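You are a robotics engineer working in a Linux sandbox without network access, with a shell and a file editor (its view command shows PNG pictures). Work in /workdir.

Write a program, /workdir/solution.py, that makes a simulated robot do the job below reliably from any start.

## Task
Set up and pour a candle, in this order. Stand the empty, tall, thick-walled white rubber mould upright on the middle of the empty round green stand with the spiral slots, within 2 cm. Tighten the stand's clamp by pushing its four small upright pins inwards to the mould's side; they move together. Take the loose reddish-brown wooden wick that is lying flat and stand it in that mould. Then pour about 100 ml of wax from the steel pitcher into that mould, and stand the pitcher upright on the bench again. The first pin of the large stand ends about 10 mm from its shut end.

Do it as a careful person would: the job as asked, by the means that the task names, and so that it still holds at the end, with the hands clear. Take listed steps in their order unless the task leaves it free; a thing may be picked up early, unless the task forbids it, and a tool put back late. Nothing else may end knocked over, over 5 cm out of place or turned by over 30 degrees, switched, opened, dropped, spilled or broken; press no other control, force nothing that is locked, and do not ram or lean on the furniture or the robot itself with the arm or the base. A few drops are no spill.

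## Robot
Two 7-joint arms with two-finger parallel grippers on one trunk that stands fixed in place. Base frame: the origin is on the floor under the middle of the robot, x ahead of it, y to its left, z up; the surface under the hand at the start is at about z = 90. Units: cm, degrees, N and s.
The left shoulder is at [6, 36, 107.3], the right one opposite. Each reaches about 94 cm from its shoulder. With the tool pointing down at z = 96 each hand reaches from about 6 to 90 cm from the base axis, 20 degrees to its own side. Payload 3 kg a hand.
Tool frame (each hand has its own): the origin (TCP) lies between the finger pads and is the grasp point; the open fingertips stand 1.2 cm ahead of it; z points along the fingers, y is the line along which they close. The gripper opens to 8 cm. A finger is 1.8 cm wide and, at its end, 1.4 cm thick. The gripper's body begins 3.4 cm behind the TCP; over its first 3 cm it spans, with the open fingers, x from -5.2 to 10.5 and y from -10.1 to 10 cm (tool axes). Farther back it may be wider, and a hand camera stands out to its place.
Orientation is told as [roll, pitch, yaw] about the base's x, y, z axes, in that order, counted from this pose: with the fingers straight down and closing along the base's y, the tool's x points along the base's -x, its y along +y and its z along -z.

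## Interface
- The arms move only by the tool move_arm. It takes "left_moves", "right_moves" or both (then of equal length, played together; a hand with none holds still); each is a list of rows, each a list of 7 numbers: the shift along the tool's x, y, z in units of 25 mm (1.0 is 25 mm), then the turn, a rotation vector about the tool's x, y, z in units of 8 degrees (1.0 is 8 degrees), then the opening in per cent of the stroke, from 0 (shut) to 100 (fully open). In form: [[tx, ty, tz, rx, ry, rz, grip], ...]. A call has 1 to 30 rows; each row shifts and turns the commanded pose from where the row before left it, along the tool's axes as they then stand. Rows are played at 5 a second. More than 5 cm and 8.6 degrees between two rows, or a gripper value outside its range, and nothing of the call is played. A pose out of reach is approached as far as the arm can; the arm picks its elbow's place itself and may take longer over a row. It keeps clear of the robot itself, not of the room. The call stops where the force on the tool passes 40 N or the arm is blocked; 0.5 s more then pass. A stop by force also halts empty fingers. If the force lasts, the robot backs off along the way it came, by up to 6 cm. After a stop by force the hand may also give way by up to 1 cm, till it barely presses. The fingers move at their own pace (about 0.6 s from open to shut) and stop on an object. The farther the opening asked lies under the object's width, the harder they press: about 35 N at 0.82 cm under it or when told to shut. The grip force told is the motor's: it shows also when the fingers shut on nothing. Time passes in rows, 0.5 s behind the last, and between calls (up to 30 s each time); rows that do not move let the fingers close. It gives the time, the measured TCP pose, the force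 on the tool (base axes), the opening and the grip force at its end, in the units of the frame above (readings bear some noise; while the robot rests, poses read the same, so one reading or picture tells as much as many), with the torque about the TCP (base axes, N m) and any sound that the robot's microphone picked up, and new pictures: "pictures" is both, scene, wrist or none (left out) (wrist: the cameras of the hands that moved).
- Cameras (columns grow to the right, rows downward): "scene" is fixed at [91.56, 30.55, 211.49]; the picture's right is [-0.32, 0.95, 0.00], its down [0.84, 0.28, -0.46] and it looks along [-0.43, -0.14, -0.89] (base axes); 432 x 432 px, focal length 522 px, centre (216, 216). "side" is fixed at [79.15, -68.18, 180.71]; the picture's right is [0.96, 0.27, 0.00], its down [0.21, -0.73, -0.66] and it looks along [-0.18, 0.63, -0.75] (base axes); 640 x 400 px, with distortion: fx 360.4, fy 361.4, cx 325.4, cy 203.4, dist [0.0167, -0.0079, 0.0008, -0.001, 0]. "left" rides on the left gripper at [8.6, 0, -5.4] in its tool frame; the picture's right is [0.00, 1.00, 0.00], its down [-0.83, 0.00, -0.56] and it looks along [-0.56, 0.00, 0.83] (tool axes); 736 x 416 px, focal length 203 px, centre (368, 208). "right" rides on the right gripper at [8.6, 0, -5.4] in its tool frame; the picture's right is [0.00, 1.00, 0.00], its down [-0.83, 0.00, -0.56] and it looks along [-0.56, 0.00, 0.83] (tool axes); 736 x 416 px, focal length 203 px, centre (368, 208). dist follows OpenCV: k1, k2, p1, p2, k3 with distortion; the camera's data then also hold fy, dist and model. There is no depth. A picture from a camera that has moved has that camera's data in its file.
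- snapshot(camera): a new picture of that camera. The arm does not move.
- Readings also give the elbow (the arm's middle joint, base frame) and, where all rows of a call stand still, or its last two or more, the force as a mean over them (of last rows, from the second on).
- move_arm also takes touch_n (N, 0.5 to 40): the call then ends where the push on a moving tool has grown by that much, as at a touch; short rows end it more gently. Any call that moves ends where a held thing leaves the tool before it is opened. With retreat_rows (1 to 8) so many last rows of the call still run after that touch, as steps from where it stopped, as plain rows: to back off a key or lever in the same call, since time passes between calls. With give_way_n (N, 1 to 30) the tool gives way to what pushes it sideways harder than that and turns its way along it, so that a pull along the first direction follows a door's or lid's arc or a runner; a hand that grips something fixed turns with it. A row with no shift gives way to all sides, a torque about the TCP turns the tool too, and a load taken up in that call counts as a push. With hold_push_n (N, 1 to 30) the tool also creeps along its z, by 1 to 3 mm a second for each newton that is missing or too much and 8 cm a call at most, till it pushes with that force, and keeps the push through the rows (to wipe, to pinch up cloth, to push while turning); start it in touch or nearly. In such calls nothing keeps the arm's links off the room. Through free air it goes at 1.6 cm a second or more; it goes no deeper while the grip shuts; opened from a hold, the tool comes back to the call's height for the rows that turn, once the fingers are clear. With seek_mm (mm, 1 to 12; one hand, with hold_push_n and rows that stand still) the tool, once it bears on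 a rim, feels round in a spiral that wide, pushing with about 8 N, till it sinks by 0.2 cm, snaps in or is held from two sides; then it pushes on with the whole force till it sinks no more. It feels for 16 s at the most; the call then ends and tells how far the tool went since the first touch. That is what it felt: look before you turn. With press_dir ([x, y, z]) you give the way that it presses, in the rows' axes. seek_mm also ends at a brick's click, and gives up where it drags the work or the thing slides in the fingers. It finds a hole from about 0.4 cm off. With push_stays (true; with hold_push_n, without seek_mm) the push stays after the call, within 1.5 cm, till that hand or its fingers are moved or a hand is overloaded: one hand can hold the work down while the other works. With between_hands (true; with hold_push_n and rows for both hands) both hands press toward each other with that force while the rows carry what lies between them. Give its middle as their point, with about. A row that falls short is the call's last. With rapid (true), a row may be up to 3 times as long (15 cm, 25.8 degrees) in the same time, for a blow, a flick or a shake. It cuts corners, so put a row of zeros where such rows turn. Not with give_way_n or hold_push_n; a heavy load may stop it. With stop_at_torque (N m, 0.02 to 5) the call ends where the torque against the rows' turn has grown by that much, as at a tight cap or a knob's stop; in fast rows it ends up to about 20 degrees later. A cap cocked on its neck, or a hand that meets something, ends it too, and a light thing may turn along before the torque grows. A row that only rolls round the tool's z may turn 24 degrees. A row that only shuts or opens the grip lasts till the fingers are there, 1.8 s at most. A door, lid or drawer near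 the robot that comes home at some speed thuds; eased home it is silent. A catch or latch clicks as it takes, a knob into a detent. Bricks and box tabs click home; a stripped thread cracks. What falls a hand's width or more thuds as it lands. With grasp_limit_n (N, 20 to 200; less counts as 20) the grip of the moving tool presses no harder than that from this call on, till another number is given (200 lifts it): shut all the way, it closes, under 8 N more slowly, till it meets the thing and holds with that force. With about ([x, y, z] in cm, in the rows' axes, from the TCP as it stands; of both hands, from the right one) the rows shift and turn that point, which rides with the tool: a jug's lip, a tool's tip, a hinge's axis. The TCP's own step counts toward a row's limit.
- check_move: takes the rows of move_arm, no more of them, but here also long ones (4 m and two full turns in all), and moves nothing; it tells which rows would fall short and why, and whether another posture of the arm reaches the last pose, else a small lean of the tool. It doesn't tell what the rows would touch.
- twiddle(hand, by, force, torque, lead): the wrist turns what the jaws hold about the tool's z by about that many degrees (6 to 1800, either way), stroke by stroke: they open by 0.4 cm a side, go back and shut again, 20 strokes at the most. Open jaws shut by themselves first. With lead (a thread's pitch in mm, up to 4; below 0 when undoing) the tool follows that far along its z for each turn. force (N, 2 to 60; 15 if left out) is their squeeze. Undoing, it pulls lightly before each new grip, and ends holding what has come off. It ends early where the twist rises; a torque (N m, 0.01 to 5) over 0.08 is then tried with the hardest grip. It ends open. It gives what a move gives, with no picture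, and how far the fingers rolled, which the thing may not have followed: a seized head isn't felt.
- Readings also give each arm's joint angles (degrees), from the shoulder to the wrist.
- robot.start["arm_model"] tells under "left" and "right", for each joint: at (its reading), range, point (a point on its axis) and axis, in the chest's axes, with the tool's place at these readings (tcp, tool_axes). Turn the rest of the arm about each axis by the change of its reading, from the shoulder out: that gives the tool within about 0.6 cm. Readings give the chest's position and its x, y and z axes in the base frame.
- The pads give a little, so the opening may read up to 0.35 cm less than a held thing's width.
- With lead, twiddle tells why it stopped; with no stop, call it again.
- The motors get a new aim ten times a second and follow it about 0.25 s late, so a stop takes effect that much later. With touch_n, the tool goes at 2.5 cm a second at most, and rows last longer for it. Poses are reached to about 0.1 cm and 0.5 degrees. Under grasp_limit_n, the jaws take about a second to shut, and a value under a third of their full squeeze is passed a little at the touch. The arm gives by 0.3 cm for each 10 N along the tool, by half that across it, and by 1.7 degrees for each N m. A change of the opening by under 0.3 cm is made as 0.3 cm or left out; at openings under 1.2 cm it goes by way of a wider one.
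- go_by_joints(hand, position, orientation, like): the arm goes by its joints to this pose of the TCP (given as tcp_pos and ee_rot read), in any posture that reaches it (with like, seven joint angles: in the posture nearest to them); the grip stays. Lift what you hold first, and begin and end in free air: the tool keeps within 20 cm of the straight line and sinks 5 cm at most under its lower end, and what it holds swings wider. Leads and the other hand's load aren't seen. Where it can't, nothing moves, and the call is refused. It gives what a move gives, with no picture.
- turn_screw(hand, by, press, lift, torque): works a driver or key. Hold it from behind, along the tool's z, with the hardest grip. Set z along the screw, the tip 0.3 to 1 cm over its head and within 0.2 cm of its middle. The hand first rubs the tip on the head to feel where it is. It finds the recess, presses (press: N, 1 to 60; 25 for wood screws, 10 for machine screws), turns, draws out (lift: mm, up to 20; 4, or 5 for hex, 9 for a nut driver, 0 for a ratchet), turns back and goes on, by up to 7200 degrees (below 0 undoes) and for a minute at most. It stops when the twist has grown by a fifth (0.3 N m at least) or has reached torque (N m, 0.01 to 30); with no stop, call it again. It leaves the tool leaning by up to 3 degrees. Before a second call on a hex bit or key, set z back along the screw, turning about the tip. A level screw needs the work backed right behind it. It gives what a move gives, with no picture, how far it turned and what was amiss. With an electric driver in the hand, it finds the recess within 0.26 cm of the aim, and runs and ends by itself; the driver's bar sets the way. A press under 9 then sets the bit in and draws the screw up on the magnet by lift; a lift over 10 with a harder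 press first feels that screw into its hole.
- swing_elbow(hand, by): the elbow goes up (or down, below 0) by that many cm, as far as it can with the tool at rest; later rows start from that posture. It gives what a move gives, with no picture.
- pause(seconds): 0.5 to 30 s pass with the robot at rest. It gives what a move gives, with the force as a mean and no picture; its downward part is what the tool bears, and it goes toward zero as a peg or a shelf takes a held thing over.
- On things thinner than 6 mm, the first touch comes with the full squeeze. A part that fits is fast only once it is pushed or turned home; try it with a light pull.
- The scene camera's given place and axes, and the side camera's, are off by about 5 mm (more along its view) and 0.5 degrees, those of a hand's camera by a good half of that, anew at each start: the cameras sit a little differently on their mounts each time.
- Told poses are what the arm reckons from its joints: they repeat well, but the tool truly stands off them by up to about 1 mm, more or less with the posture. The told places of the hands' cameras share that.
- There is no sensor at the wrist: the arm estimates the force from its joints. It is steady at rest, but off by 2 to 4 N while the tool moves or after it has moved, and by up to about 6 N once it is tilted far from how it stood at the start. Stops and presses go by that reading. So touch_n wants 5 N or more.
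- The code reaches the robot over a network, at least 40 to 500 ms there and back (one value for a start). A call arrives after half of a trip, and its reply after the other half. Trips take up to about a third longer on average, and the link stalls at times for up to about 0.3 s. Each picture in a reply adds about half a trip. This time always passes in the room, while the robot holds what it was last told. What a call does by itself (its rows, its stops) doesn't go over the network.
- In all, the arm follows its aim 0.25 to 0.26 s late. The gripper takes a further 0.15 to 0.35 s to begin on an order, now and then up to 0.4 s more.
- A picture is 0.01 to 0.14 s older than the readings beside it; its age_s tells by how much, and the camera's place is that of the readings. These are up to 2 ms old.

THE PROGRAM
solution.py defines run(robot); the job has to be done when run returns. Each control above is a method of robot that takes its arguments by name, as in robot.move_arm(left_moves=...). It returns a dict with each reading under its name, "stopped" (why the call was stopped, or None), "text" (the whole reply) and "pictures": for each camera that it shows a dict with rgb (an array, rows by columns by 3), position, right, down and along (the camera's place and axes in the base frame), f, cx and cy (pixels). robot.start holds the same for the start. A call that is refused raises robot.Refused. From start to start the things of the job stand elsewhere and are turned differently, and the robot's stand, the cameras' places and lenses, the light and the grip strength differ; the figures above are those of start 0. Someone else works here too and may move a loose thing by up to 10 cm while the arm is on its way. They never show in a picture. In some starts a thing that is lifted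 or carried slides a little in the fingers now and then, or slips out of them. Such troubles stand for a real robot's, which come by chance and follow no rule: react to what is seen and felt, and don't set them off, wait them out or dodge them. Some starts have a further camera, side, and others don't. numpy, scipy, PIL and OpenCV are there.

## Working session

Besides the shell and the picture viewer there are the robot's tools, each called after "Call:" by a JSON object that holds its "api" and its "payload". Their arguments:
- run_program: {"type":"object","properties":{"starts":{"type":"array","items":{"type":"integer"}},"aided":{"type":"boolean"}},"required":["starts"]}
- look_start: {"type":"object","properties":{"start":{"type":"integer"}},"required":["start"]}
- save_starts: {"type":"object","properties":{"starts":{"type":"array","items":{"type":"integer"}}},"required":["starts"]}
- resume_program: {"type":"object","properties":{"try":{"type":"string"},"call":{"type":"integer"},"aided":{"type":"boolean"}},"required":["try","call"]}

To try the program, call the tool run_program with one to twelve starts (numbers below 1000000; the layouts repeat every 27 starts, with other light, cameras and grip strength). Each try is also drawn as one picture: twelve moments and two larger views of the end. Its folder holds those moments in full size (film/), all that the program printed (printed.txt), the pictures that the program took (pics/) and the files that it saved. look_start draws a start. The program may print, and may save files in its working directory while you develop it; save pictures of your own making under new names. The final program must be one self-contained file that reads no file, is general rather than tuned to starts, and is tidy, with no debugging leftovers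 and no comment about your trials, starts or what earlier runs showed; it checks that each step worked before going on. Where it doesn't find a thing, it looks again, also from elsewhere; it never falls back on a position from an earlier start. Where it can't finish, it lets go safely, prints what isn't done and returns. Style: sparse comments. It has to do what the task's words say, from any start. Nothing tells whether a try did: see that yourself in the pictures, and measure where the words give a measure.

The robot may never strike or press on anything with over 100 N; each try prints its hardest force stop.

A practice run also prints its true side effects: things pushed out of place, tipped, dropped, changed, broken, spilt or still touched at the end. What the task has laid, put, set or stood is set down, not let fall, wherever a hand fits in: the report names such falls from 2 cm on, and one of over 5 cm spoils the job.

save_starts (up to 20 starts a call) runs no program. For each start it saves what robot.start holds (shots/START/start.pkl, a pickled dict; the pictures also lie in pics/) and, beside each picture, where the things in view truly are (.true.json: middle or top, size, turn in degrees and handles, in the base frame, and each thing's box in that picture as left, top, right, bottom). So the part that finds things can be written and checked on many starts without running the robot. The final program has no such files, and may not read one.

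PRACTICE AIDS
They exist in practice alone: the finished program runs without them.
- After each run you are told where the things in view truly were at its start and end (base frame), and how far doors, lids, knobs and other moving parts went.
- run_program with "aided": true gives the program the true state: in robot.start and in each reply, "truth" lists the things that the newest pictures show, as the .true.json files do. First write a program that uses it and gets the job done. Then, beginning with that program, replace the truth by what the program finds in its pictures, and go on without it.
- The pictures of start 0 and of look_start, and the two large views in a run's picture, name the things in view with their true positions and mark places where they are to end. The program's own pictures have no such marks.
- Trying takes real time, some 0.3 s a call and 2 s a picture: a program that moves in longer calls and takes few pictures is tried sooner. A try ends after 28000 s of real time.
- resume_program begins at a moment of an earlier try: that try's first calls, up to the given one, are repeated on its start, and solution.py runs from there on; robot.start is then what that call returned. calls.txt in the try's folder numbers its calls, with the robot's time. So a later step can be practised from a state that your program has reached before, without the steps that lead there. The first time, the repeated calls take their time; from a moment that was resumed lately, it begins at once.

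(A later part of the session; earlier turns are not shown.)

```bash
cd /workdir; mkdir -p dev view; cat > dev/common.py <<'E'
import json,pickle,glob,numpy as np
def truth(s):
    out={}
    for f in glob.glob(f'/workdir/shots/{s}/pics/*.true.json'):
        for t in json.load(open(f))['things']:
            n=t['name']+(' top' if 'top' in t else '')
            out.setdefault(n,t)
    return out
def start(s): return pickle.load(open(f'/workdir/shots/{s}/start.pkl','rb'))
E
cd dev; python3 -c "
from common import *
for s in range(40):
    t=truth(s); d=start(s)
    def g(n):
        if n not in t: return n+' NONE'
        x=t[n]; return '%s %s y%s'%(x['centre'],x.get('size'),x.get('yaw'))
    print(s,'M',g('spare candle mould'),'| S',g('large centring stand'),'| W',g('spare wooden wick'),t.get('spare wooden wick',{}).get('tilt'),'| P',g('steel pouring pitcher'), t.get('steel pouring pitcher',{}).get('handles'))
print()
for s in range(40):
    t=truth(s); d=start(s)
    print(s,list(d['pictures']),d['left_tcp_pos'],d['right_tcp_pos'],d['chest position'],d['pictures']['scene']['position'],d['pictures']['scene']['f'],d['pictures']['left']['f'],d['pictures']['left']['rgb'].shape,d['pictures']['scene']['rgb'].shape, t['bench casting area top']['top'],t['bench casting area top']['yaw'])
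names=set()
for s in range(40): names|=set(truth(s))
print(names)
"
```

```text
0 M [60.6, -15.2, 93.5] [8.6, 8.6, 7.0] y174.0 | S [50.0, 10.0, 90.4] [13.7, 13.7, 0.8] y-90.0 | W [40.0, 2.4, 90.4] [1.9, 1.5, 12.7] y0.0 93 | P [41.4, 45.1, 96.0] [14.3, 9.4, 12.0] y-75.0 [[39.7, 51.5, 97.5]]
1 M [59.0, -12.0, 93.5] [8.6, 8.6, 7.0] y-90.0 | S [55.0, 10.0, 90.4] [13.7, 13.7, 0.8] y-90.0 | W [45.0, 2.4, 90.4] [1.9, 1.5, 12.7] y0.0 93 | P [44.1, 37.6, 96.0] [14.3, 9.4, 12.0] y-142.0 [[49.4, 41.7, 97.5]]
2 M [62.7, -13.6, 93.5] [8.6, 8.6, 7.0] y-176.0 | S [55.0, 10.0, 90.4] [13.7, 13.7, 0.8] y-90.0 | W [45.0, 2.4, 90.4] [1.9, 1.5, 12.7] y0.0 93 | P [41.5, 30.2, 96.0] [14.3, 9.4, 12.0] y-21.0 [[35.3, 32.6, 97.5]]
3 M [64.0, -17.0, 93.5] [8.6, 8.6, 7.0] y-90.0 | S [60.0, 5.0, 90.4] [13.7, 13.7, 0.8] y-90.0 | W [50.0, -2.6, 90.4] [1.9, 1.5, 12.7] y0.0 93 | P [53.5, 22.8, 96.0] [14.3, 9.4, 12.0] y111.0 [[55.9, 16.6, 97.5]]
4 M [56.0, -11.1, 93.5] [8.6, 8.6, 7.0] y-87.0 | S large centring stand NONE | W [40.0, 2.4, 90.4] [1.9, 1.5, 12.7] y0.0 93 | P [39.3, 43.3, 96.0] [14.3, 9.4, 12.0] y123.0 [[42.9, 37.8, 97.5]]
5 M [57.1, -11.6, 93.5] [8.6, 8.6, 7.0] y177.0 | S [55.0, 5.0, 90.4] [13.7, 13.7, 0.8] y-90.0 | W [45.0, -2.6, 90.4] [1.9, 1.5, 12.7] y0.0 93 | P [50.7, 42.7, 96.0] [14.3, 9.4, 12.0] y3.0 [[44.1, 42.4, 97.5]]
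6 M [52.7, -14.5, 93.5] [8.6, 8.6, 7.0] y-174.0 | S large centring stand NONE | W [40.0, -2.6, 90.4] [1.9, 1.5, 12.7] y0.0 93 | P [49.1, 23.5, 96.0] [14.3, 9.4, 12.0] y93.0 [[49.4, 16.9, 97.5]]
7 M [61.1, -27.1, 93.5] [8.6, 8.6, 7.0] y86.0 | S [55.0, 5.0, 90.4] [13.7, 13.7, 0.8] y-90.0 | W [45.0, -2.6, 90.4] [1.9, 1.5, 12.7] y0.0 93 | P [51.0, 46.7, 96.0] [14.3, 9.4, 12.0] y-73.0 [[49.0, 53.0, 97.5]]
8 M [63.8, -24.7, 93.5] [8.6, 8.6, 7.0] y173.0 | S [60.0, 5.0, 90.4] [13.7, 13.7, 0.8] y-90.0 | W [50.0, -2.6, 90.4] [1.9, 1.5, 12.7] y0.0 93 | P [47.0, 35.4, 96.0] [14.3, 9.4, 12.0] y62.0 [[43.8, 29.5, 97.5]]
9 M [65.3, -19.2, 93.5] [8.6, 8.6, 7.0] y-173.0 | S [55.0, 5.0, 90.4] [13.7, 13.7, 0.8] y-90.0 | W [45.0, -2.6, 90.4] [1.9, 1.5, 12.7] y0.0 93 | P [44.2, 32.4, 96.0] [14.3, 9.4, 12.0] y72.0 [[42.2, 26.1, 97.5]]
10 M [58.6, -14.8, 93.5] [8.6, 8.6, 7.0] y-176.0 | S [55.0, 5.0, 90.4] [13.7, 13.7, 0.8] y-90.0 | W [45.0, -2.6, 90.4] [1.9, 1.5, 12.7] y0.0 93 | P [41.7, 26.7, 96.0] [14.3, 9.4, 12.0] y-14.0 [[35.2, 28.2, 97.5]]
11 M [60.3, -18.4, 93.5] [8.6, 8.6, 7.0] y-1.0 | S [55.0, 10.0, 90.4] [13.7, 13.7, 0.8] y-90.0 | W [45.0, 2.4, 90.4] [1.9, 1.5, 12.7] y0.0 93 | P [41.2, 26.6, 96.0] [14.3, 9.4, 12.0] y-103.0 [[42.6, 33.1, 97.5]]
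12 M [58.2, -10.6, 93.5] [8.6, 8.6, 7.0] y90.0 | S [55.0, 5.0, 90.4] [13.7, 13.7, 0.8] y-90.0 | W [45.0, -2.6, 90.4] [1.9, 1.5, 12.7] y0.0 93 | P [50.6, 29.1, 96.0] [14.3, 9.4, 12.0] y11.0 [[44.1, 27.8, 97.5]]
13 M [54.0, -12.0, 93.5] [8.6, 8.6, 7.0] y-90.0 | S large centring stand NONE | W [40.0, 2.4, 90.4] [1.9, 1.5, 12.7] y0.0 93 | P [43.5, 47.8, 96.0] [14.3, 9.4, 12.0] y7.0 [[37.0, 47.0, 97.5]]
14 M [65.0, -28.8, 93.5] [8.6, 8.6, 7.0] y-179.0 | S [55.0, 0.0, 90.4] [13.7, 13.7, 0.8] y-90.0 | W [45.0, -7.6, 90.4] [1.9, 1.5, 12.7] y0.0 93 | P [40.2, 31.4, 96.0] [14.3, 9.4, 12.0] y-5.0 [[33.6, 31.9, 97.5]]
15 M [63.1, -21.4, 93.5] [8.6, 8.6, 7.0] y-89.0 | S large centring stand NONE | W [45.0, -2.6, 90.4] [1.9, 1.5, 12.7] y0.0 93 | P [40.3, 43.3, 96.0] [14.3, 9.4, 12.0] y-158.0 [[46.4, 45.8, 97.5]]
16 M [65.8, -28.3, 93.5] [8.6, 8.6, 7.0] y-178.0 | S [60.0, 5.0, 90.4] [13.7, 13.7, 0.8] y-90.0 | W [50.0, -2.6, 90.4] [1.9, 1.5, 12.7] y0.0 93 | P [44.8, 40.7, 96.0] [14.3, 9.4, 12.0] y25.0 [[38.9, 37.9, 97.5]]
17 M [52.6, -21.2, 93.5] [8.6, 8.6, 7.0] y-5.0 | S large centring stand NONE | W [40.0, -7.6, 90.4] [1.9, 1.5, 12.7] y0.0 93 | P [41.1, 30.3, 96.0] [14.3, 9.4, 12.0] y-162.0 [[47.4, 32.4, 97.5]]
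18 M [60.0, -19.5, 93.5] [8.6, 8.6, 7.0] y-84.0 | S [55.0, 10.0, 90.4] [13.7, 13.7, 0.8] y-90.0 | W [45.0, 2.4, 90.4] [1.9, 1.5, 12.7] y0.0 93 | P [45.0, 30.4, 96.0] [14.3, 9.4, 12.0] y118.0 [[48.1, 24.5, 97.5]]
19 M [69.8, -26.0, 93.5] [8.6, 8.6, 7.0] y178.0 | S large centring stand NONE | W [45.0, -7.6, 90.4] [1.9, 1.5, 12.7] y0.0 93 | P [43.1, 29.4, 96.0] [14.3, 9.4, 12.0] y177.0 [[49.7, 29.1, 97.5]]
20 M [58.4, -13.5, 93.5] [8.6, 8.6, 7.0] y-96.0 | S [55.0, 5.0, 90.4] [13.7, 13.7, 0.8] y-90.0 | W [45.0, -2.6, 90.4] [1.9, 1.5, 12.7] y0.0 93 | P [46.8, 30.8, 96.0] [14.3, 9.4, 12.0] y-91.0 [[47.0, 37.4, 97.5]]
21 M [66.7, -26.4, 93.5] [8.6, 8.6, 7.0] y-86.0 | S [55.0, 0.0, 90.4] [13.7, 13.7, 0.8] y-90.0 | W [45.0, -7.6, 90.4] [1.9, 1.5, 12.7] y0.0 93 | P [38.2, 35.3, 96.0] [14.3, 9.4, 12.0] y100.0 [[39.4, 28.8, 97.5]]
22 M [59.0, -22.0, 93.5] [8.6, 8.6, 7.0] y-90.0 | S [55.0, 0.0, 90.4] [13.7, 13.7, 0.8] y-90.0 | W [45.0, -7.6, 90.4] [1.9, 1.5, 12.7] y0.0 93 | P [39.2, 10.7, 96.0] [14.3, 9.4, 12.0] y100.0 [[40.4, 4.2, 97.5]]
23 M [62.3, -20.2, 93.5] [8.6, 8.6, 7.0] y84.0 | S [60.0, 5.0, 90.4] [13.7, 13.7, 0.8] y-90.0 | W [50.0, -2.6, 90.4] [1.9, 1.5, 12.7] y0.0 93 | P [46.3, 22.5, 96.0] [14.3, 9.4, 12.0] y-44.0 [[41.6, 27.1, 97.5]]
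24 M [64.0, -17.0, 93.5] [8.6, 8.6, 7.0] y-90.0 | S [60.0, 5.0, 90.4] [13.7, 13.7, 0.8] y-90.0 | W [50.0, -2.6, 90.4] [1.9, 1.5, 12.7] y0.0 93 | P [46.6, 24.2, 96.0] [14.3, 9.4, 12.0] y-32.0 [[41.0, 27.7, 97.5]]
25 M [67.3, -21.7, 93.5] [8.6, 8.6, 7.0] y92.0 | S [60.0, 5.0, 90.4] [13.7, 13.7, 0.8] y-90.0 | W [50.0, -2.6, 90.4] [1.9, 1.5, 12.7] y0.0 93 | P [43.3, 16.2, 96.0] [14.3, 9.4, 12.0] y-5.0 [[36.7, 16.7, 97.5]]
26 M [57.7, -22.0, 93.5] [8.6, 8.6, 7.0] y89.0 | S [55.0, 0.0, 90.4] [13.7, 13.7, 0.8] y-90.0 | W [45.0, -7.6, 90.4] [1.9, 1.5, 12.7] y0.0 93 | P [40.1, 39.0, 96.0] [14.3, 9.4, 12.0] y71.0 [[38.0, 32.7, 97.5]]
27 M [60.6, -15.2, 93.5] [8.6, 8.6, 7.0] y174.0 | S [50.0, 10.0, 90.4] [13.7, 13.7, 0.8] y-90.0 | W [40.0, 2.4, 90.4] [1.9, 1.5, 12.7] y0.0 93 | P [41.4, 45.1, 96.0] [14.3, 9.4, 12.0] y-75.0 [[39.7, 51.5, 97.5]]
28 M [59.0, -12.0, 93.5] [8.6, 8.6, 7.0] y-90.0 | S large centring stand NONE | W [45.0, 2.4, 90.4] [1.9, 1.5, 12.7] y0.0 93 | P [44.1, 37.6, 96.0] [14.3, 9.4, 12.0] y-142.0 [[49.4, 41.7, 97.5]]
29 M [62.7, -13.6, 93.5] [8.6, 8.6, 7.0] y-176.0 | S [55.0, 10.0, 90.4] [13.7, 13.7, 0.8] y-90.0 | W [45.0, 2.4, 90.4] [1.9, 1.5, 12.7] y0.0 93 | P [41.5, 30.2, 96.0] [14.3, 9.4, 12.0] y-21.0 [[35.3, 32.6, 97.5]]
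30 M [64.0, -17.0, 93.5] [8.6, 8.6, 7.0] y-90.0 | S [60.0, 5.0, 90.4] [13.7, 13.7, 0.8] y-90.0 | W [50.0, -2.6, 90.4] [1.9, 1.5, 12.7] y0.0 93 | P [53.5, 22.8, 96.0] [14.3, 9.4, 12.0] y111.0 [[55.9, 16.6, 97.5]]
31 M [56.0, -11.1, 93.5] [8.6, 8.6, 7.0] y-87.0 | S [50.0, 10.0, 90.4] [13.7, 13.7, 0.8] y-90.0 | W [40.0, 2.4, 90.4] [1.9, 1.5, 12.7] y0.0 93 | P [39.3, 43.3, 96.0] [14.3, 9.4, 12.0] y123.0 [[42.9, 37.8, 97.5]]
32 M [57.1, -11.6, 93.5] [8.6, 8.6, 7.0] y177.0 | S [55.0, 5.0, 90.4] [13.7, 13.7, 0.8] y-90.0 | W [45.0, -2.6, 90.4] [1.9, 1.5, 12.7] y0.0 93 | P [50.7, 42.7, 96.0] [14.3, 9.4, 12.0] y3.0 [[44.1, 42.4, 97.5]]
33 M [52.7, -14.5, 93.5] [8.6, 8.6, 7.0] y-174.0 | S large centring stand NONE | W [40.0, -2.6, 90.4] [1.9, 1.5, 12.7] y0.0 93 | P [49.1, 23.5, 96.0] [14.3, 9.4, 12.0] y93.0 [[49.4, 16.9, 97.5]]
34 M [61.1, -27.1, 93.5] [8.6, 8.6, 7.0] y86.0 | S [55.0, 5.0, 90.4] [13.7, 13.7, 0.8] y-90.0 | W [45.0, -2.6, 90.4] [1.9, 1.5, 12.7] y0.0 93 | P [51.0, 46.7, 96.0] [14.3, 9.4, 12.0] y-73.0 [[49.0, 53.0, 97.5]]
35 M [63.8, -24.7, 93.5] [8.6, 8.6, 7.0] y173.0 | S [60.0, 5.0, 90.4] [13.7, 13.7, 0.8] y-90.0 | W [50.0, -2.6, 90.4] [1.9, 1.5, 12.7] y0.0 93 | P [46.9, 35.4, 96.0] [14.3, 9.4, 12.0] y62.0 [[43.8, 29.5, 97.5]]
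36 M [65.3, -19.2, 93.5] [8.6, 8.6, 7.0] y-173.0 | S [55.0, 5.0, 90.4] [13.7, 13.7, 0.8] y-90.0 | W [45.0, -2.6, 90.4] [1.9, 1.5, 12.7] y0.0 93 | P [44.2, 32.4, 96.0] [14.3, 9.4, 12.0] y72.0 [[42.2, 26.1, 97.5]]
37 M [58.6, -14.8, 93.5] [8.6, 8.6, 7.0] y-176.0 | S large centring stand NONE | W [45.0, -2.6, 90.4] [1.9, 1.5, 12.7] y0.0 93 | P [41.7, 26.7, 96.0] [14.3, 9.4, 12.0] y-14.0 [[35.2, 28.2, 97.5]]
38 M [60.3, -18.4, 93.5] [8.6, 8.6, 7.0] y-1.0 | S large centring stand NONE | W [45.0, 2.4, 90.4] [1.9, 1.5, 12.7] y0.0 93 | P [41.2, 26.6, 96.0] [14.3, 9.4, 12.0] y-103.0 [[42.6, 33.1, 97.5]]
39 M [58.2, -10.6, 93.5] [8.6, 8.6, 7.0] y90.0 | S [55.0, 5.0, 90.4] [13.7, 13.7, 0.8] y-90.0 | W [45.0, -2.6, 90.4] [1.9, 1.5, 12.7] y0.0 93 | P [50.6, 29.1, 96.0] [14.3, 9.4, 12.0] y11.0 [[44.1, 27.8, 97.5]]

0 ['scene', 'right', 'left', 'side'] [54.43, 30.4, 122.09] [50.13, -12.5, 126.57] [0.0, -0.0, 107.3] [ 91.56  30.55 211.49] 522.3 203.0 (416, 736, 3) (432, 432, 3) [68.5, 10.0, 90.0] -90.0
1 ['scene', 'right', 'left', 'side'] [53.59, 26.57, 125.9] [44.38, -19.53, 131.07] [-0.01, 0.02, 107.28] [ 96.49  17.52 215.21] 585.7 203.0 (416, 736, 3) (432, 432, 3) [73.5, 10.0, 90.0] -90.0
2 ['scene', 'right', 'left', 'side'] [49.96, 25.45, 124.32] [52.45, -17.04, 124.77] [0.01, 0.01, 107.3] [ 81.55 -18.74 211.17] 322.8 203.0 (416, 736, 3) (432, 432, 3) [73.5, 10.0, 90.0] -90.0
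3 ['scene', 'right', 'left', 'side'] [54.4, 19.11, 123.6] [51.72, -18.39, 124.5] [-0.0, 0.01, 107.31] [ 74.74  23.4  213.6 ] 587.7 203.0 (416, 736, 3) (432, 432, 3) [78.5, 5.0, 90.0] -90.0
4 ['scene', 'right', 'left', 'side'] [58.28, 30.55, 124.42] [47.5, -19.53, 122.05] [0.01, -0.01, 107.3] [ 48.23 -17.25 211.72] 342.5 203.0 (416, 736, 3) (432, 432, 3) [68.5, 10.0, 90.0] -90.0
5 ['scene', 'right', 'left', 'side'] [50.3, 21.83, 124.95] [60.79, -25.44, 121.88] [-0.0, -0.0, 107.3] [ 89.79   1.47 213.67] 593.5 203.0 (416, 736, 3) (432, 432, 3) [73.5, 5.0, 90.0] -90.0
6 ['scene', 'right', 'left', 'side'] [57.12, 20.49, 130.72] [59.38, -30.92, 128.93] [0.01, 0.01, 107.3] [ 59.67  -7.67 218.55] 593.5 203.0 (416, 736, 3) (432, 432, 3) [68.5, 5.0, 90.0] -90.0
7 ['scene', 'right', 'left', 'side'] [60.43, 21.13, 122.03] [48.12, -23.1, 130.31] [-0.0, 0.01, 107.31] [ 77.1   14.94 221.57] 467.7 203.0 (416, 736, 3) (432, 432, 3) [73.5, 5.0, 90.0] -90.0
8 ['scene', 'right', 'left', 'side'] [46.23, 14.71, 129.4] [59.11, -28.57, 129.37] [0.01, 0.01, 107.29] [ 99.58  -8.97 214.27] 367.1 203.0 (416, 736, 3) (432, 432, 3) [78.5, 5.0, 90.0] -90.0
9 ['scene', 'right', 'left', 'side'] [48.45, 18.26, 124.77] [58.11, -24.52, 123.28] [0.01, 0.0, 107.31] [100.74  -0.77 209.61] 593.5 203.0 (416, 736, 3) (432, 432, 3) [73.5, 5.0, 90.0] -90.0
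10 ['scene', 'right', 'left', 'side'] [60.36, 20.81, 120.57] [54.98, -21.61, 121.9] [0.01, -0.01, 107.29] [ 48.53  13.85 214.36] 563.6 203.0 (416, 736, 3) (432, 432, 3) [73.5, 5.0, 90.0] -90.0
11 ['scene', 'right', 'left', 'side'] [53.19, 23.77, 126.45] [62.26, -25.39, 128.96] [-0.01, -0.0, 107.33] [104.04  -1.96 211.37] 381.2 203.0 (416, 736, 3) (432, 432, 3) [73.5, 10.0, 90.0] -90.0
12 ['scene', 'right', 'left', 'side'] [58.0, 21.24, 123.88] [55.61, -27.58, 125.89] [0.0, -0.01, 107.29] [ 65.85 -18.48 213.53] 593.5 203.0 (416, 736, 3) (432, 432, 3) [73.5, 5.0, 90.0] -90.0
13 ['scene', 'right', 'left', 'side'] [54.2, 24.42, 126.94] [60.05, -18.11, 121.28] [0.01, 0.01, 107.3] [ 28.21  19.64 212.43] 495.7 203.0 (416, 736, 3) (432, 432, 3) [68.5, 10.0, 90.0] -90.0
14 ['scene', 'right', 'left', 'side'] [61.62, 14.61, 123.13] [58.69, -31.62, 126.42] [0.03, -0.0, 107.29] [101.44  16.   210.07] 495.3 203.0 (416, 736, 3) (432, 432, 3) [73.5, 0.0, 90.0] -90.0
15 ['scene', 'right', 'left', 'side'] [61.61, 27.93, 127.2] [51.61, -18.58, 128.36] [-0.01, -0.0, 107.31] [ 77.28  35.24 217.05] 460.7 203.0 (416, 736, 3) (432, 432, 3) [73.5, 5.0, 90.0] -90.0
16 ['scene', 'right', 'left', 'side'] [57.43, 23.84, 122.76] [62.0, -32.2, 124.58] [-0.01, -0.01, 107.3] [ 63.62  16.18 217.31] 410.8 203.0 (416, 736, 3) (432, 432, 3) [78.5, 5.0, 90.0] -90.0
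17 ['scene', 'right', 'left', 'side'] [56.22, 18.19, 125.13] [55.92, -27.92, 123.66] [-0.01, 0.01, 107.29] [ 86.57  29.57 208.33] 566.6 203.0 (416, 736, 3) (432, 432, 3) [68.5, 0.0, 90.0] -90.0
18 ['scene', 'right', 'left', 'side'] [52.67, 24.26, 126.71] [47.91, -25.02, 120.41] [-0.01, 0.0, 107.31] [ 58.31  -1.24 215.99] 593.5 203.0 (416, 736, 3) (432, 432, 3) [73.5, 10.0, 90.0] -90.0
19 ['scene', 'right', 'left', 'side'] [64.75, 15.41, 121.34] [60.11, -28.96, 130.79] [-0.01, -0.01, 107.28] [ 78.68  18.02 217.89] 538.9 203.0 (416, 736, 3) (432, 432, 3) [73.5, 0.0, 90.0] -90.0
20 ['scene', 'right', 'left', 'side'] [53.39, 26.37, 121.2] [47.34, -25.71, 124.12] [0.0, -0.01, 107.3] [ 57.58 -16.85 212.47] 573.9 203.0 (416, 736, 3) (432, 432, 3) [73.5, 5.0, 90.0] -90.0
21 ['scene', 'right', 'left', 'side'] [61.98, 12.4, 124.64] [46.48, -31.79, 122.64] [-0.0, 0.0, 107.3] [ 54.79  -2.09 218.57] 479.6 203.0 (416, 736, 3) (432, 432, 3) [73.5, 0.0, 90.0] -90.0
22 ['scene', 'right', 'left', 'side'] [56.68, 17.25, 121.77] [55.04, -28.46, 126.36] [-0.0, 0.01, 107.29] [ 69.55 -27.71 214.86] 352.2 203.0 (416, 736, 3) (432, 432, 3) [73.5, 0.0, 90.0] -90.0
23 ['scene', 'right', 'left', 'side'] [57.84, 19.45, 127.4] [59.73, -35.99, 120.73] [0.01, -0.01, 107.3] [ 74.56  -5.08 217.36] 593.5 203.0 (416, 736, 3) (432, 432, 3) [78.5, 5.0, 90.0] -90.0
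24 ['scene', 'right', 'left', 'side'] [56.23, 15.03, 127.23] [52.96, -30.96, 126.63] [-0.01, -0.02, 107.3] [ 49.9  -31.83 209.71] 343.4 203.0 (416, 736, 3) (432, 432, 3) [78.5, 5.0, 90.0] -90.0
25 ['scene', 'right', 'left', 'side'] [53.15, 21.15, 130.49] [58.3, -25.5, 129.95] [0.01, -0.0, 107.3] [ 72.1   -9.26 220.28] 559.0 203.0 (416, 736, 3) (432, 432, 3) [78.5, 5.0, 90.0] -90.0
26 ['scene', 'right', 'left', 'side'] [48.97, 16.11, 127.1] [52.6, -25.4, 122.76] [0.0, -0.0, 107.31] [100.7    1.74 214.62] 575.0 203.0 (416, 736, 3) (432, 432, 3) [73.5, 0.0, 90.0] -90.0
27 ['scene', 'right', 'left', 'side'] [49.44, 25.39, 121.87] [55.91, -25.39, 123.21] [-0.01, -0.01, 107.29] [ 76.1   27.24 213.81] 505.7 203.0 (416, 736, 3) (432, 432, 3) [68.5, 10.0, 90.0] -90.0
28 ['scene', 'right', 'left', 'side'] [58.25, 31.97, 129.25] [59.23, -16.43, 123.57] [0.0, 0.02, 107.31] [109.5   12.45 209.44] 453.9 203.0 (416, 736, 3) (432, 432, 3) [73.5, 10.0, 90.0] -90.0
29 ['scene', 'right', 'left', 'side'] [45.12, 26.61, 121.05] [62.16, -26.59, 122.99] [-0.01, -0.01, 107.3] [ 71.3   23.65 214.91] 558.8 203.0 (416, 736, 3) (432, 432, 3) [73.5, 10.0, 90.0] -90.0
30 ['scene', 'right', 'left', 'side'] [57.56, 18.76, 127.79] [59.74, -28.15, 127.64] [-0.03, -0.0, 107.31] [ 86.4   25.3  214.33] 593.5 203.0 (416, 736, 3) (432, 432, 3) [78.5, 5.0, 90.0] -90.0
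31 ['scene', 'right', 'left', 'side'] [47.34, 25.2, 128.64] [58.53, -21.01, 124.75] [0.01, -0.01, 107.29] [ 54.51  23.16 218.03] 538.2 203.0 (416, 736, 3) (432, 432, 3) [68.5, 10.0, 90.0] -90.0
32 ['scene', 'right', 'left', 'side'] [59.83, 20.47, 122.33] [53.23, -27.03, 123.23] [0.01, -0.01, 107.32] [ 84.12  12.56 214.17] 593.5 203.0 (416, 736, 3) (432, 432, 3) [73.5, 5.0, 90.0] -90.0
33 ['scene', 'right', 'left', 'side'] [58.76, 29.3, 126.06] [56.93, -20.16, 123.13] [-0.01, -0.01, 107.3] [ 92.97 -11.48 210.13] 371.2 203.0 (416, 736, 3) (432, 432, 3) [68.5, 5.0, 90.0] -90.0
34 ['scene', 'right', 'left', 'side'] [51.59, 13.02, 120.46] [59.08, -35.41, 130.32] [-0.01, -0.01, 107.3] [ 91.78 -16.32 215.9 ] 320.7 203.0 (416, 736, 3) (432, 432, 3) [73.5, 5.0, 90.0] -90.0
35 ['scene', 'right', 'left', 'side'] [49.61, 16.91, 123.17] [59.98, -33.0, 120.46] [0.0, -0.01, 107.3] [103.5   12.54 210.31] 492.7 203.0 (416, 736, 3) (432, 432, 3) [78.5, 5.0, 90.0] -90.0
36 ['scene', 'right', 'left', 'side'] [47.11, 22.37, 125.7] [55.57, -23.15, 122.25] [0.02, 0.0, 107.3] [ 79.15  -6.78 214.7 ] 593.5 203.0 (416, 736, 3) (432, 432, 3) [73.5, 5.0, 90.0] -90.0
37 ['scene', 'right', 'left', 'side'] [61.69, 26.71, 126.73] [52.4, -18.05, 124.66] [0.0, 0.01, 107.31] [ 50.73  19.13 215.75] 583.5 203.0 (416, 736, 3) (432, 432, 3) [73.5, 5.0, 90.0] -90.0
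38 ['scene', 'right', 'left', 'side'] [58.58, 31.76, 126.32] [59.63, -18.37, 122.89] [0.02, 0.01, 107.3] [ 44.26   0.42 215.66] 539.9 203.0 (416, 736, 3) (432, 432, 3) [73.5, 10.0, 90.0] -90.0
39 ['scene', 'right', 'left', 'side'] [53.15, 19.94, 123.88] [53.82, -27.03, 125.07] [-0.01, -0.01, 107.3] [ 75.92  18.73 214.25] 593.5 203.0 (416, 736, 3) (432, 432, 3) [73.5, 5.0, 90.0] -90.0
{'wick bar', 'second pin of the large stand', 'large flat lid mould', 'spare wooden wick', 'bench casting area top', 'ink pad', 'wooden wick', 'large centring stand top', 'third pin of the large stand', 'small flat lid mould', 'small candle', 'flat pot lid', 'first pin of the large stand', 'thank-you card', 'ink pad lid', 'vibrator switch', 'flat disc casting', 'large centring stand', 'vibrating table', 'vibration dial', 'large finned lid mould', 'large stand spiral plate', 'fourth pin of the large stand', 'knobbed disc casting', 'vibrating plate', 'spare candle mould', 'small finned lid mould', 'small candle mould', 'steel pouring pitcher'}
```

```bash
cd /workdir/dev; python3 -c "
from common import *
import cv2
for k in range(3):
    ims=[]
    for s in range(9*k,9*k+9):
        im=start(s)['pictures']['scene']['rgb'].copy()
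        cv2.putText(im,str(s),(5,25),0,1,(255,0,0),2)
        ims.append(im)
    cv2.imwrite(f'../view/scene{k}.png',np.vstack([np.hstack(ims[i*3:i*3+3]) for i in range(3)])[:,:,::-1])
"
```

```text
(no output)
```

View /workdir/view/scene0.png

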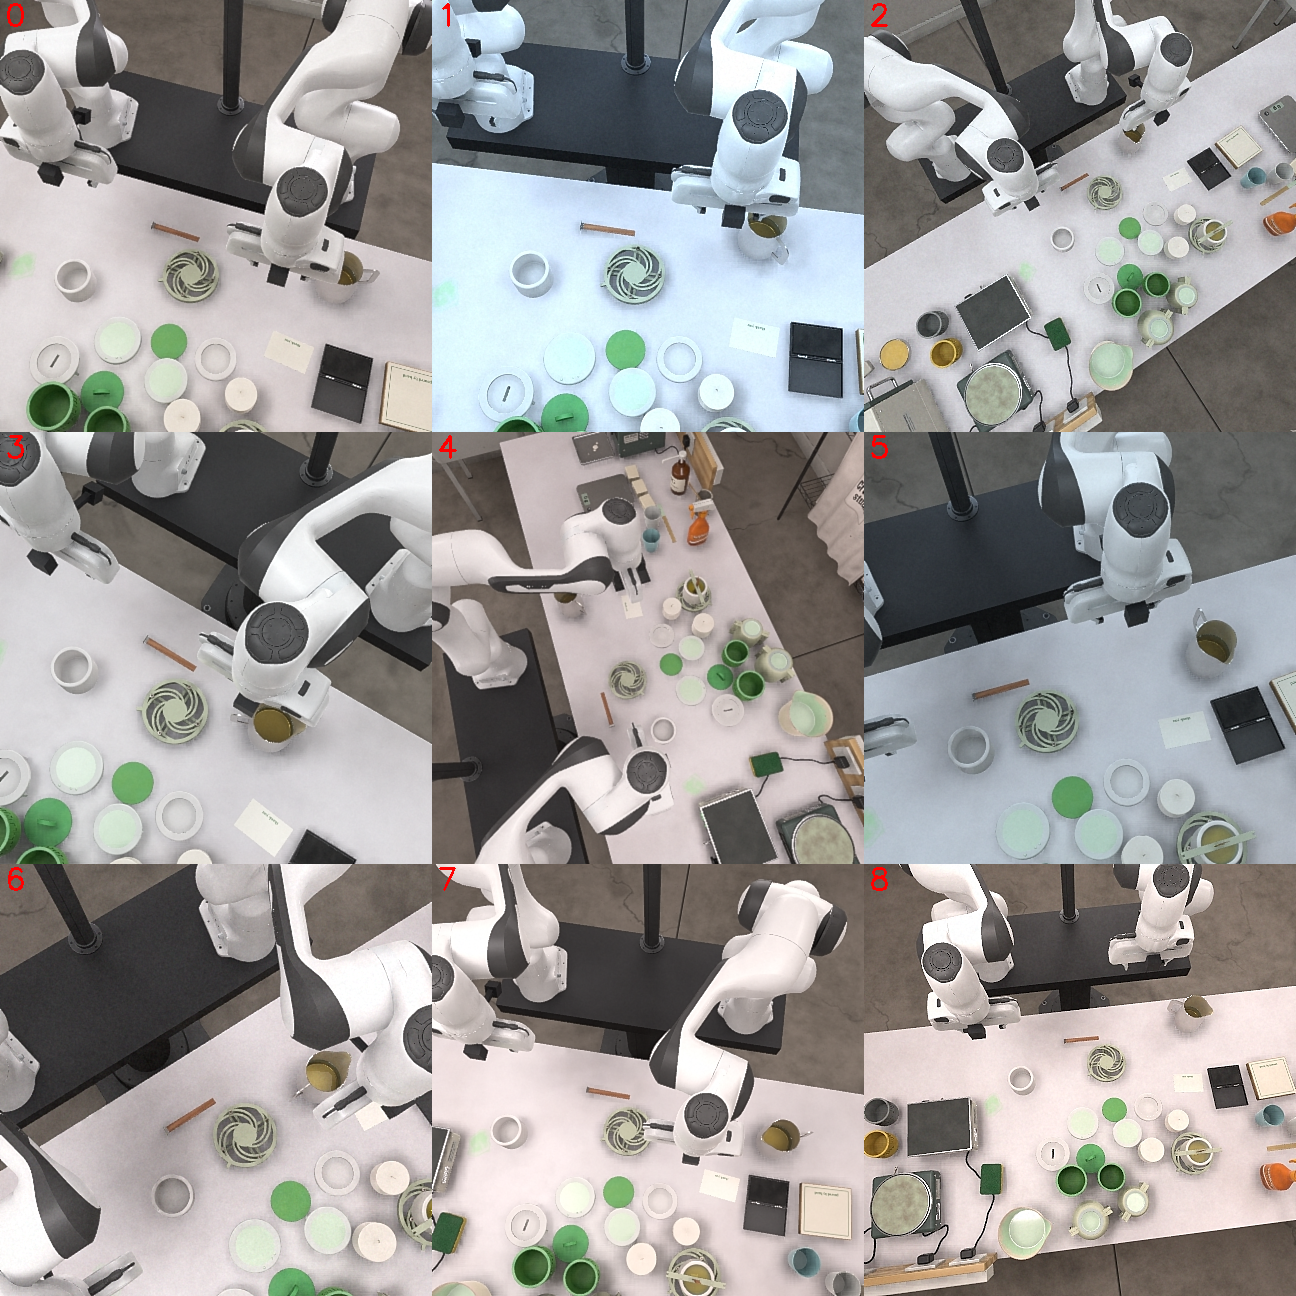

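View /workdir/view/scene1.png

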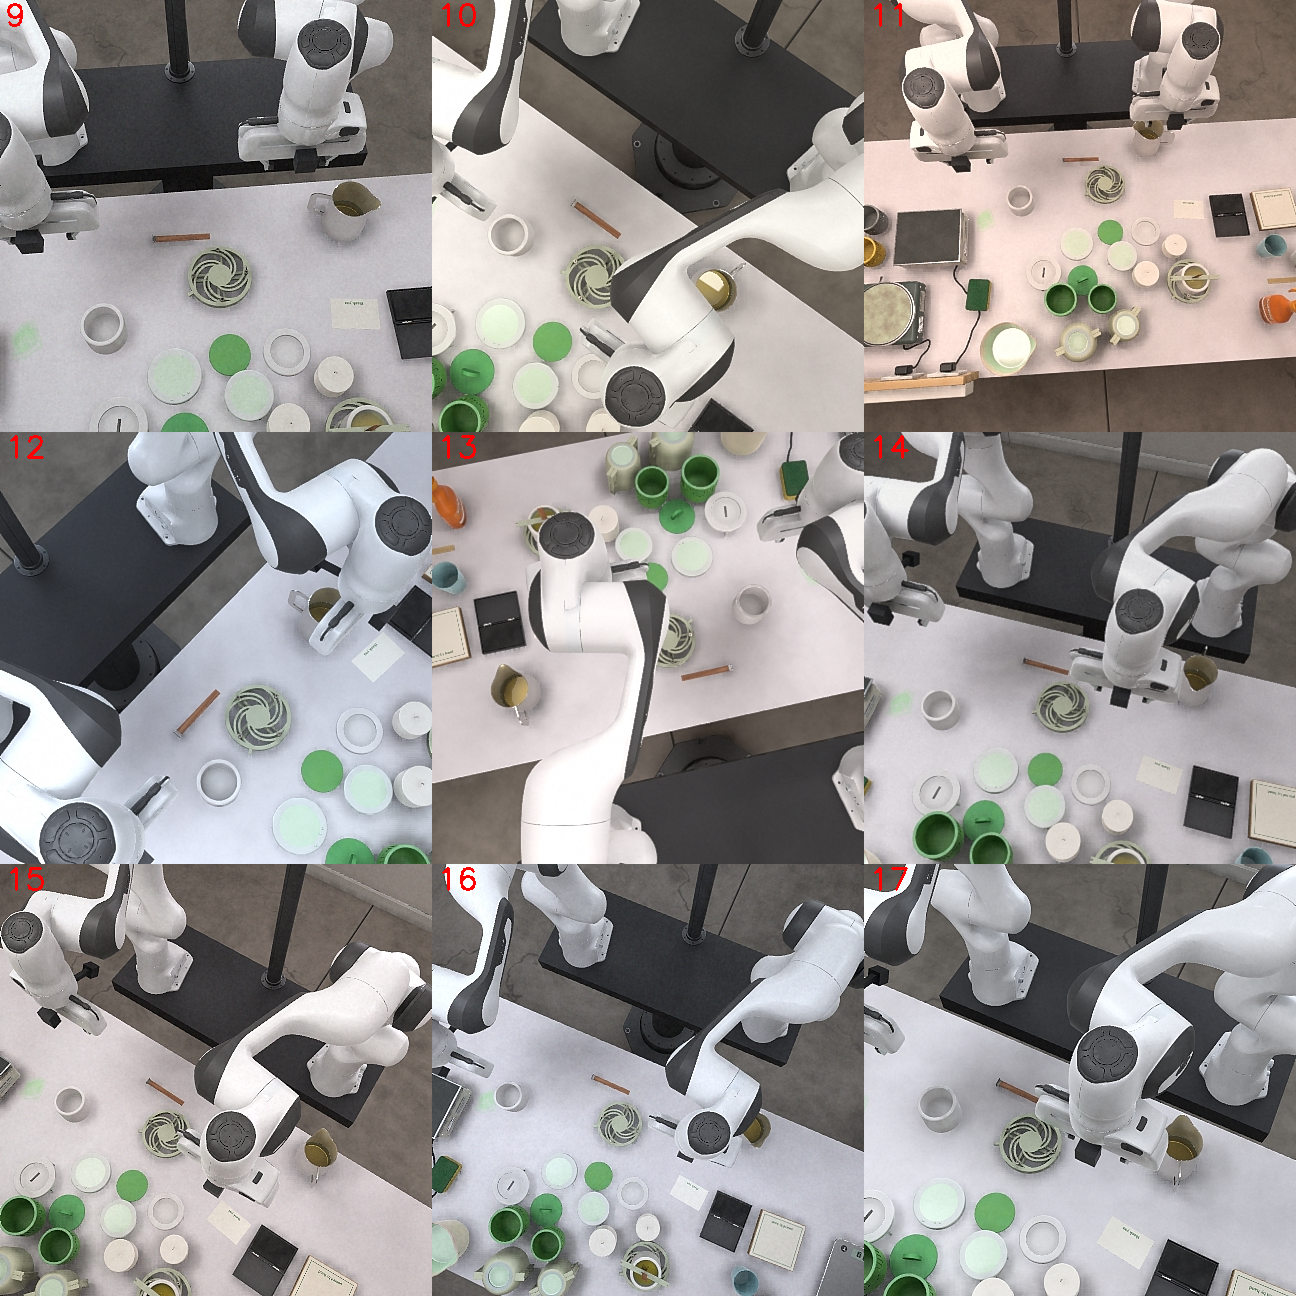

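View /workdir/view/scene2.png

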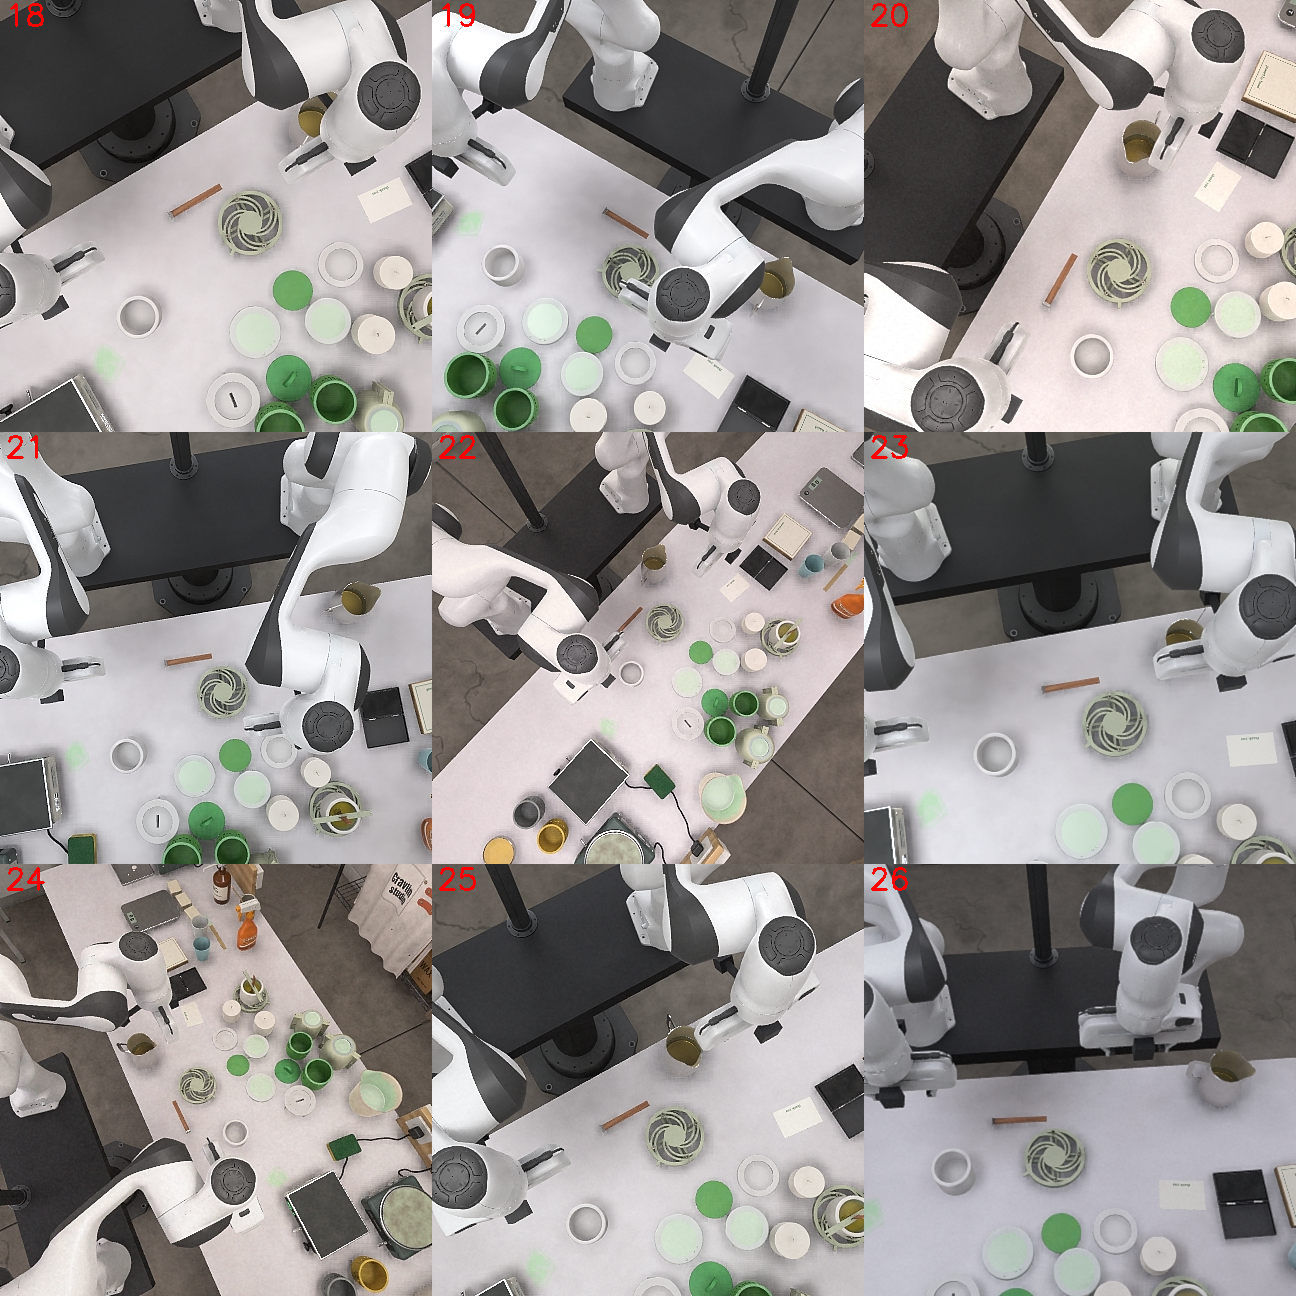

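```bash
cd /workdir; cat > dev/base.py <<'E'
import numpy as np, cv2, pickle
from scipy.spatial.transform import Rotation as Rot
DOWN = np.diag([-1.0, 1.0, -1.0])
def rpy(r=0, p=0, y=0):
    return Rot.from_euler('xyz', [r, p, y], degrees=True).as_matrix() @ DOWN
def to_rpy(R):
    return Rot.from_matrix(R @ DOWN).as_euler('xyz', degrees=True)
class Bot:
    def __init__(s, robot):
        s.r = robot; s.last = robot.start
        s.grip = {h: min(100, s.last[h + '_grip_width'] / 8 * 100) for h in ('left', 'right')}
        s.n = 0
    def pose(s, h):
        return np.array(s.last[h + '_tcp_pos'], float), rpy(*s.last[h + '_ee_rot'])
    def rows(s, h, way, step=4.0, turn=8.0):
        p, R = s.pose(h); out = []
        for q, Q in way:
            q = np.array(q, float)
            rv = Rot.from_matrix(R.T @ Q).as_rotvec()
            n = int(max(1, np.ceil(np.linalg.norm(q - p) / step), np.ceil(np.degrees(np.linalg.norm(rv)) / turn)))
            d = (q - p) / n
            for i in range(n):
                out.append(list(R.T @ d / 2.5) + list(np.degrees(rv) / n / 8) + [s.grip[h]])
                R = R @ Rot.from_rotvec(rv / n).as_matrix()
            p = q
        return [[float(v) for v in r] for r in out]
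    def go(s, h, p, R=None, grip=None, step=4.0, turn=8.0, **kw):
        if R is None: R = s.pose(h)[1]
        if grip is not None: s.grip[h] = grip
        rows = s.rows(h, [(p, R)], step, turn)
        while rows:
            s.last = s.r.move_arm(**{h + '_moves': rows[:30]}, **kw); rows = rows[30:]
            if s.last['stopped']: print('STOP', s.last['stopped']); break
        q, Q = s.pose(h)
        print('go', h, 't', s.last['time'], np.round(p, 2), 'err', np.round(q - p, 2), round(np.degrees(Rot.from_matrix(Q.T @ R).magnitude()), 2), 'F', s.last[h + '_force'], 'w', s.last[h + '_grip_width'], s.last[h+'_joint angles'])
        return s.last
    def jaws(s, h, g, **kw):
        s.grip[h] = g
        s.last = s.r.move_arm(**{h + '_moves': [[0, 0, 0, 0, 0, 0, g]]}, **kw)
        print('jaws', h, s.last[h + '_grip_width'], s.last[h + '_gripper_force'], s.last[h+'_force'], s.last['stopped'])
    def snap(s, cam):
        r = s.r.snapshot(camera=cam)
        return r['pictures'][cam]
E
cat dev/base.py > solution.py; cat >> solution.py <<'E'
def run(robot):
    b = Bot(robot)
    print(dir(robot))
    b.go('left', [50, 45, 125], rpy())
    b.go('right', [58.6, -15.2, 107], rpy(0, 20, 0)); r = robot.snapshot(camera='right'); print(r.keys()); print(r['text'])
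    b.go('right', [50, -15.2, 101], rpy(0, -20, 0)); b.snap('right')
    b.go('right', [50, 0, 110], rpy(0, 0, 0))
    b.go('right', [52, 10, 98], rpy(0, 10, 0)); b.snap('right')
    b.go('right', [50, 10, 95.5], rpy(0, 0, 0)); b.snap('right')
    b.go('right', [43, 10, 95.5], rpy(0, 0, 0)); b.snap('right')
    b.go('right', [41, 2, 95], rpy(0, 0, 0)); b.snap('right')
    b.go('right', [41, -3, 93], rpy(0, 0, 0)); b.snap('right')
    b.go('right', [41, -3, 93], rpy(0, 0, 60)); b.snap('right')
    b.go('right', [45, -20, 120], rpy(0, 0, 0))
    b.go('left', [43, 45, 112], rpy(0, 15, 0)); b.snap('left')
    b.go('left', [34, 47, 108], rpy(0, -10, 0)); b.snap('left')
    b.go('left', [30, 47, 102], rpy(0, -20, 0)); b.snap('left')
    b.go('left', [30, 47, 112], rpy(0, -20, 0))
    b.go('left', [41, 50, 112], rpy(0, 0, -75)); b.snap('left')
    b.go('left', [41, 57, 108], rpy(0, 0, -75)); b.snap('left')
E
```

```text
(no output)
```

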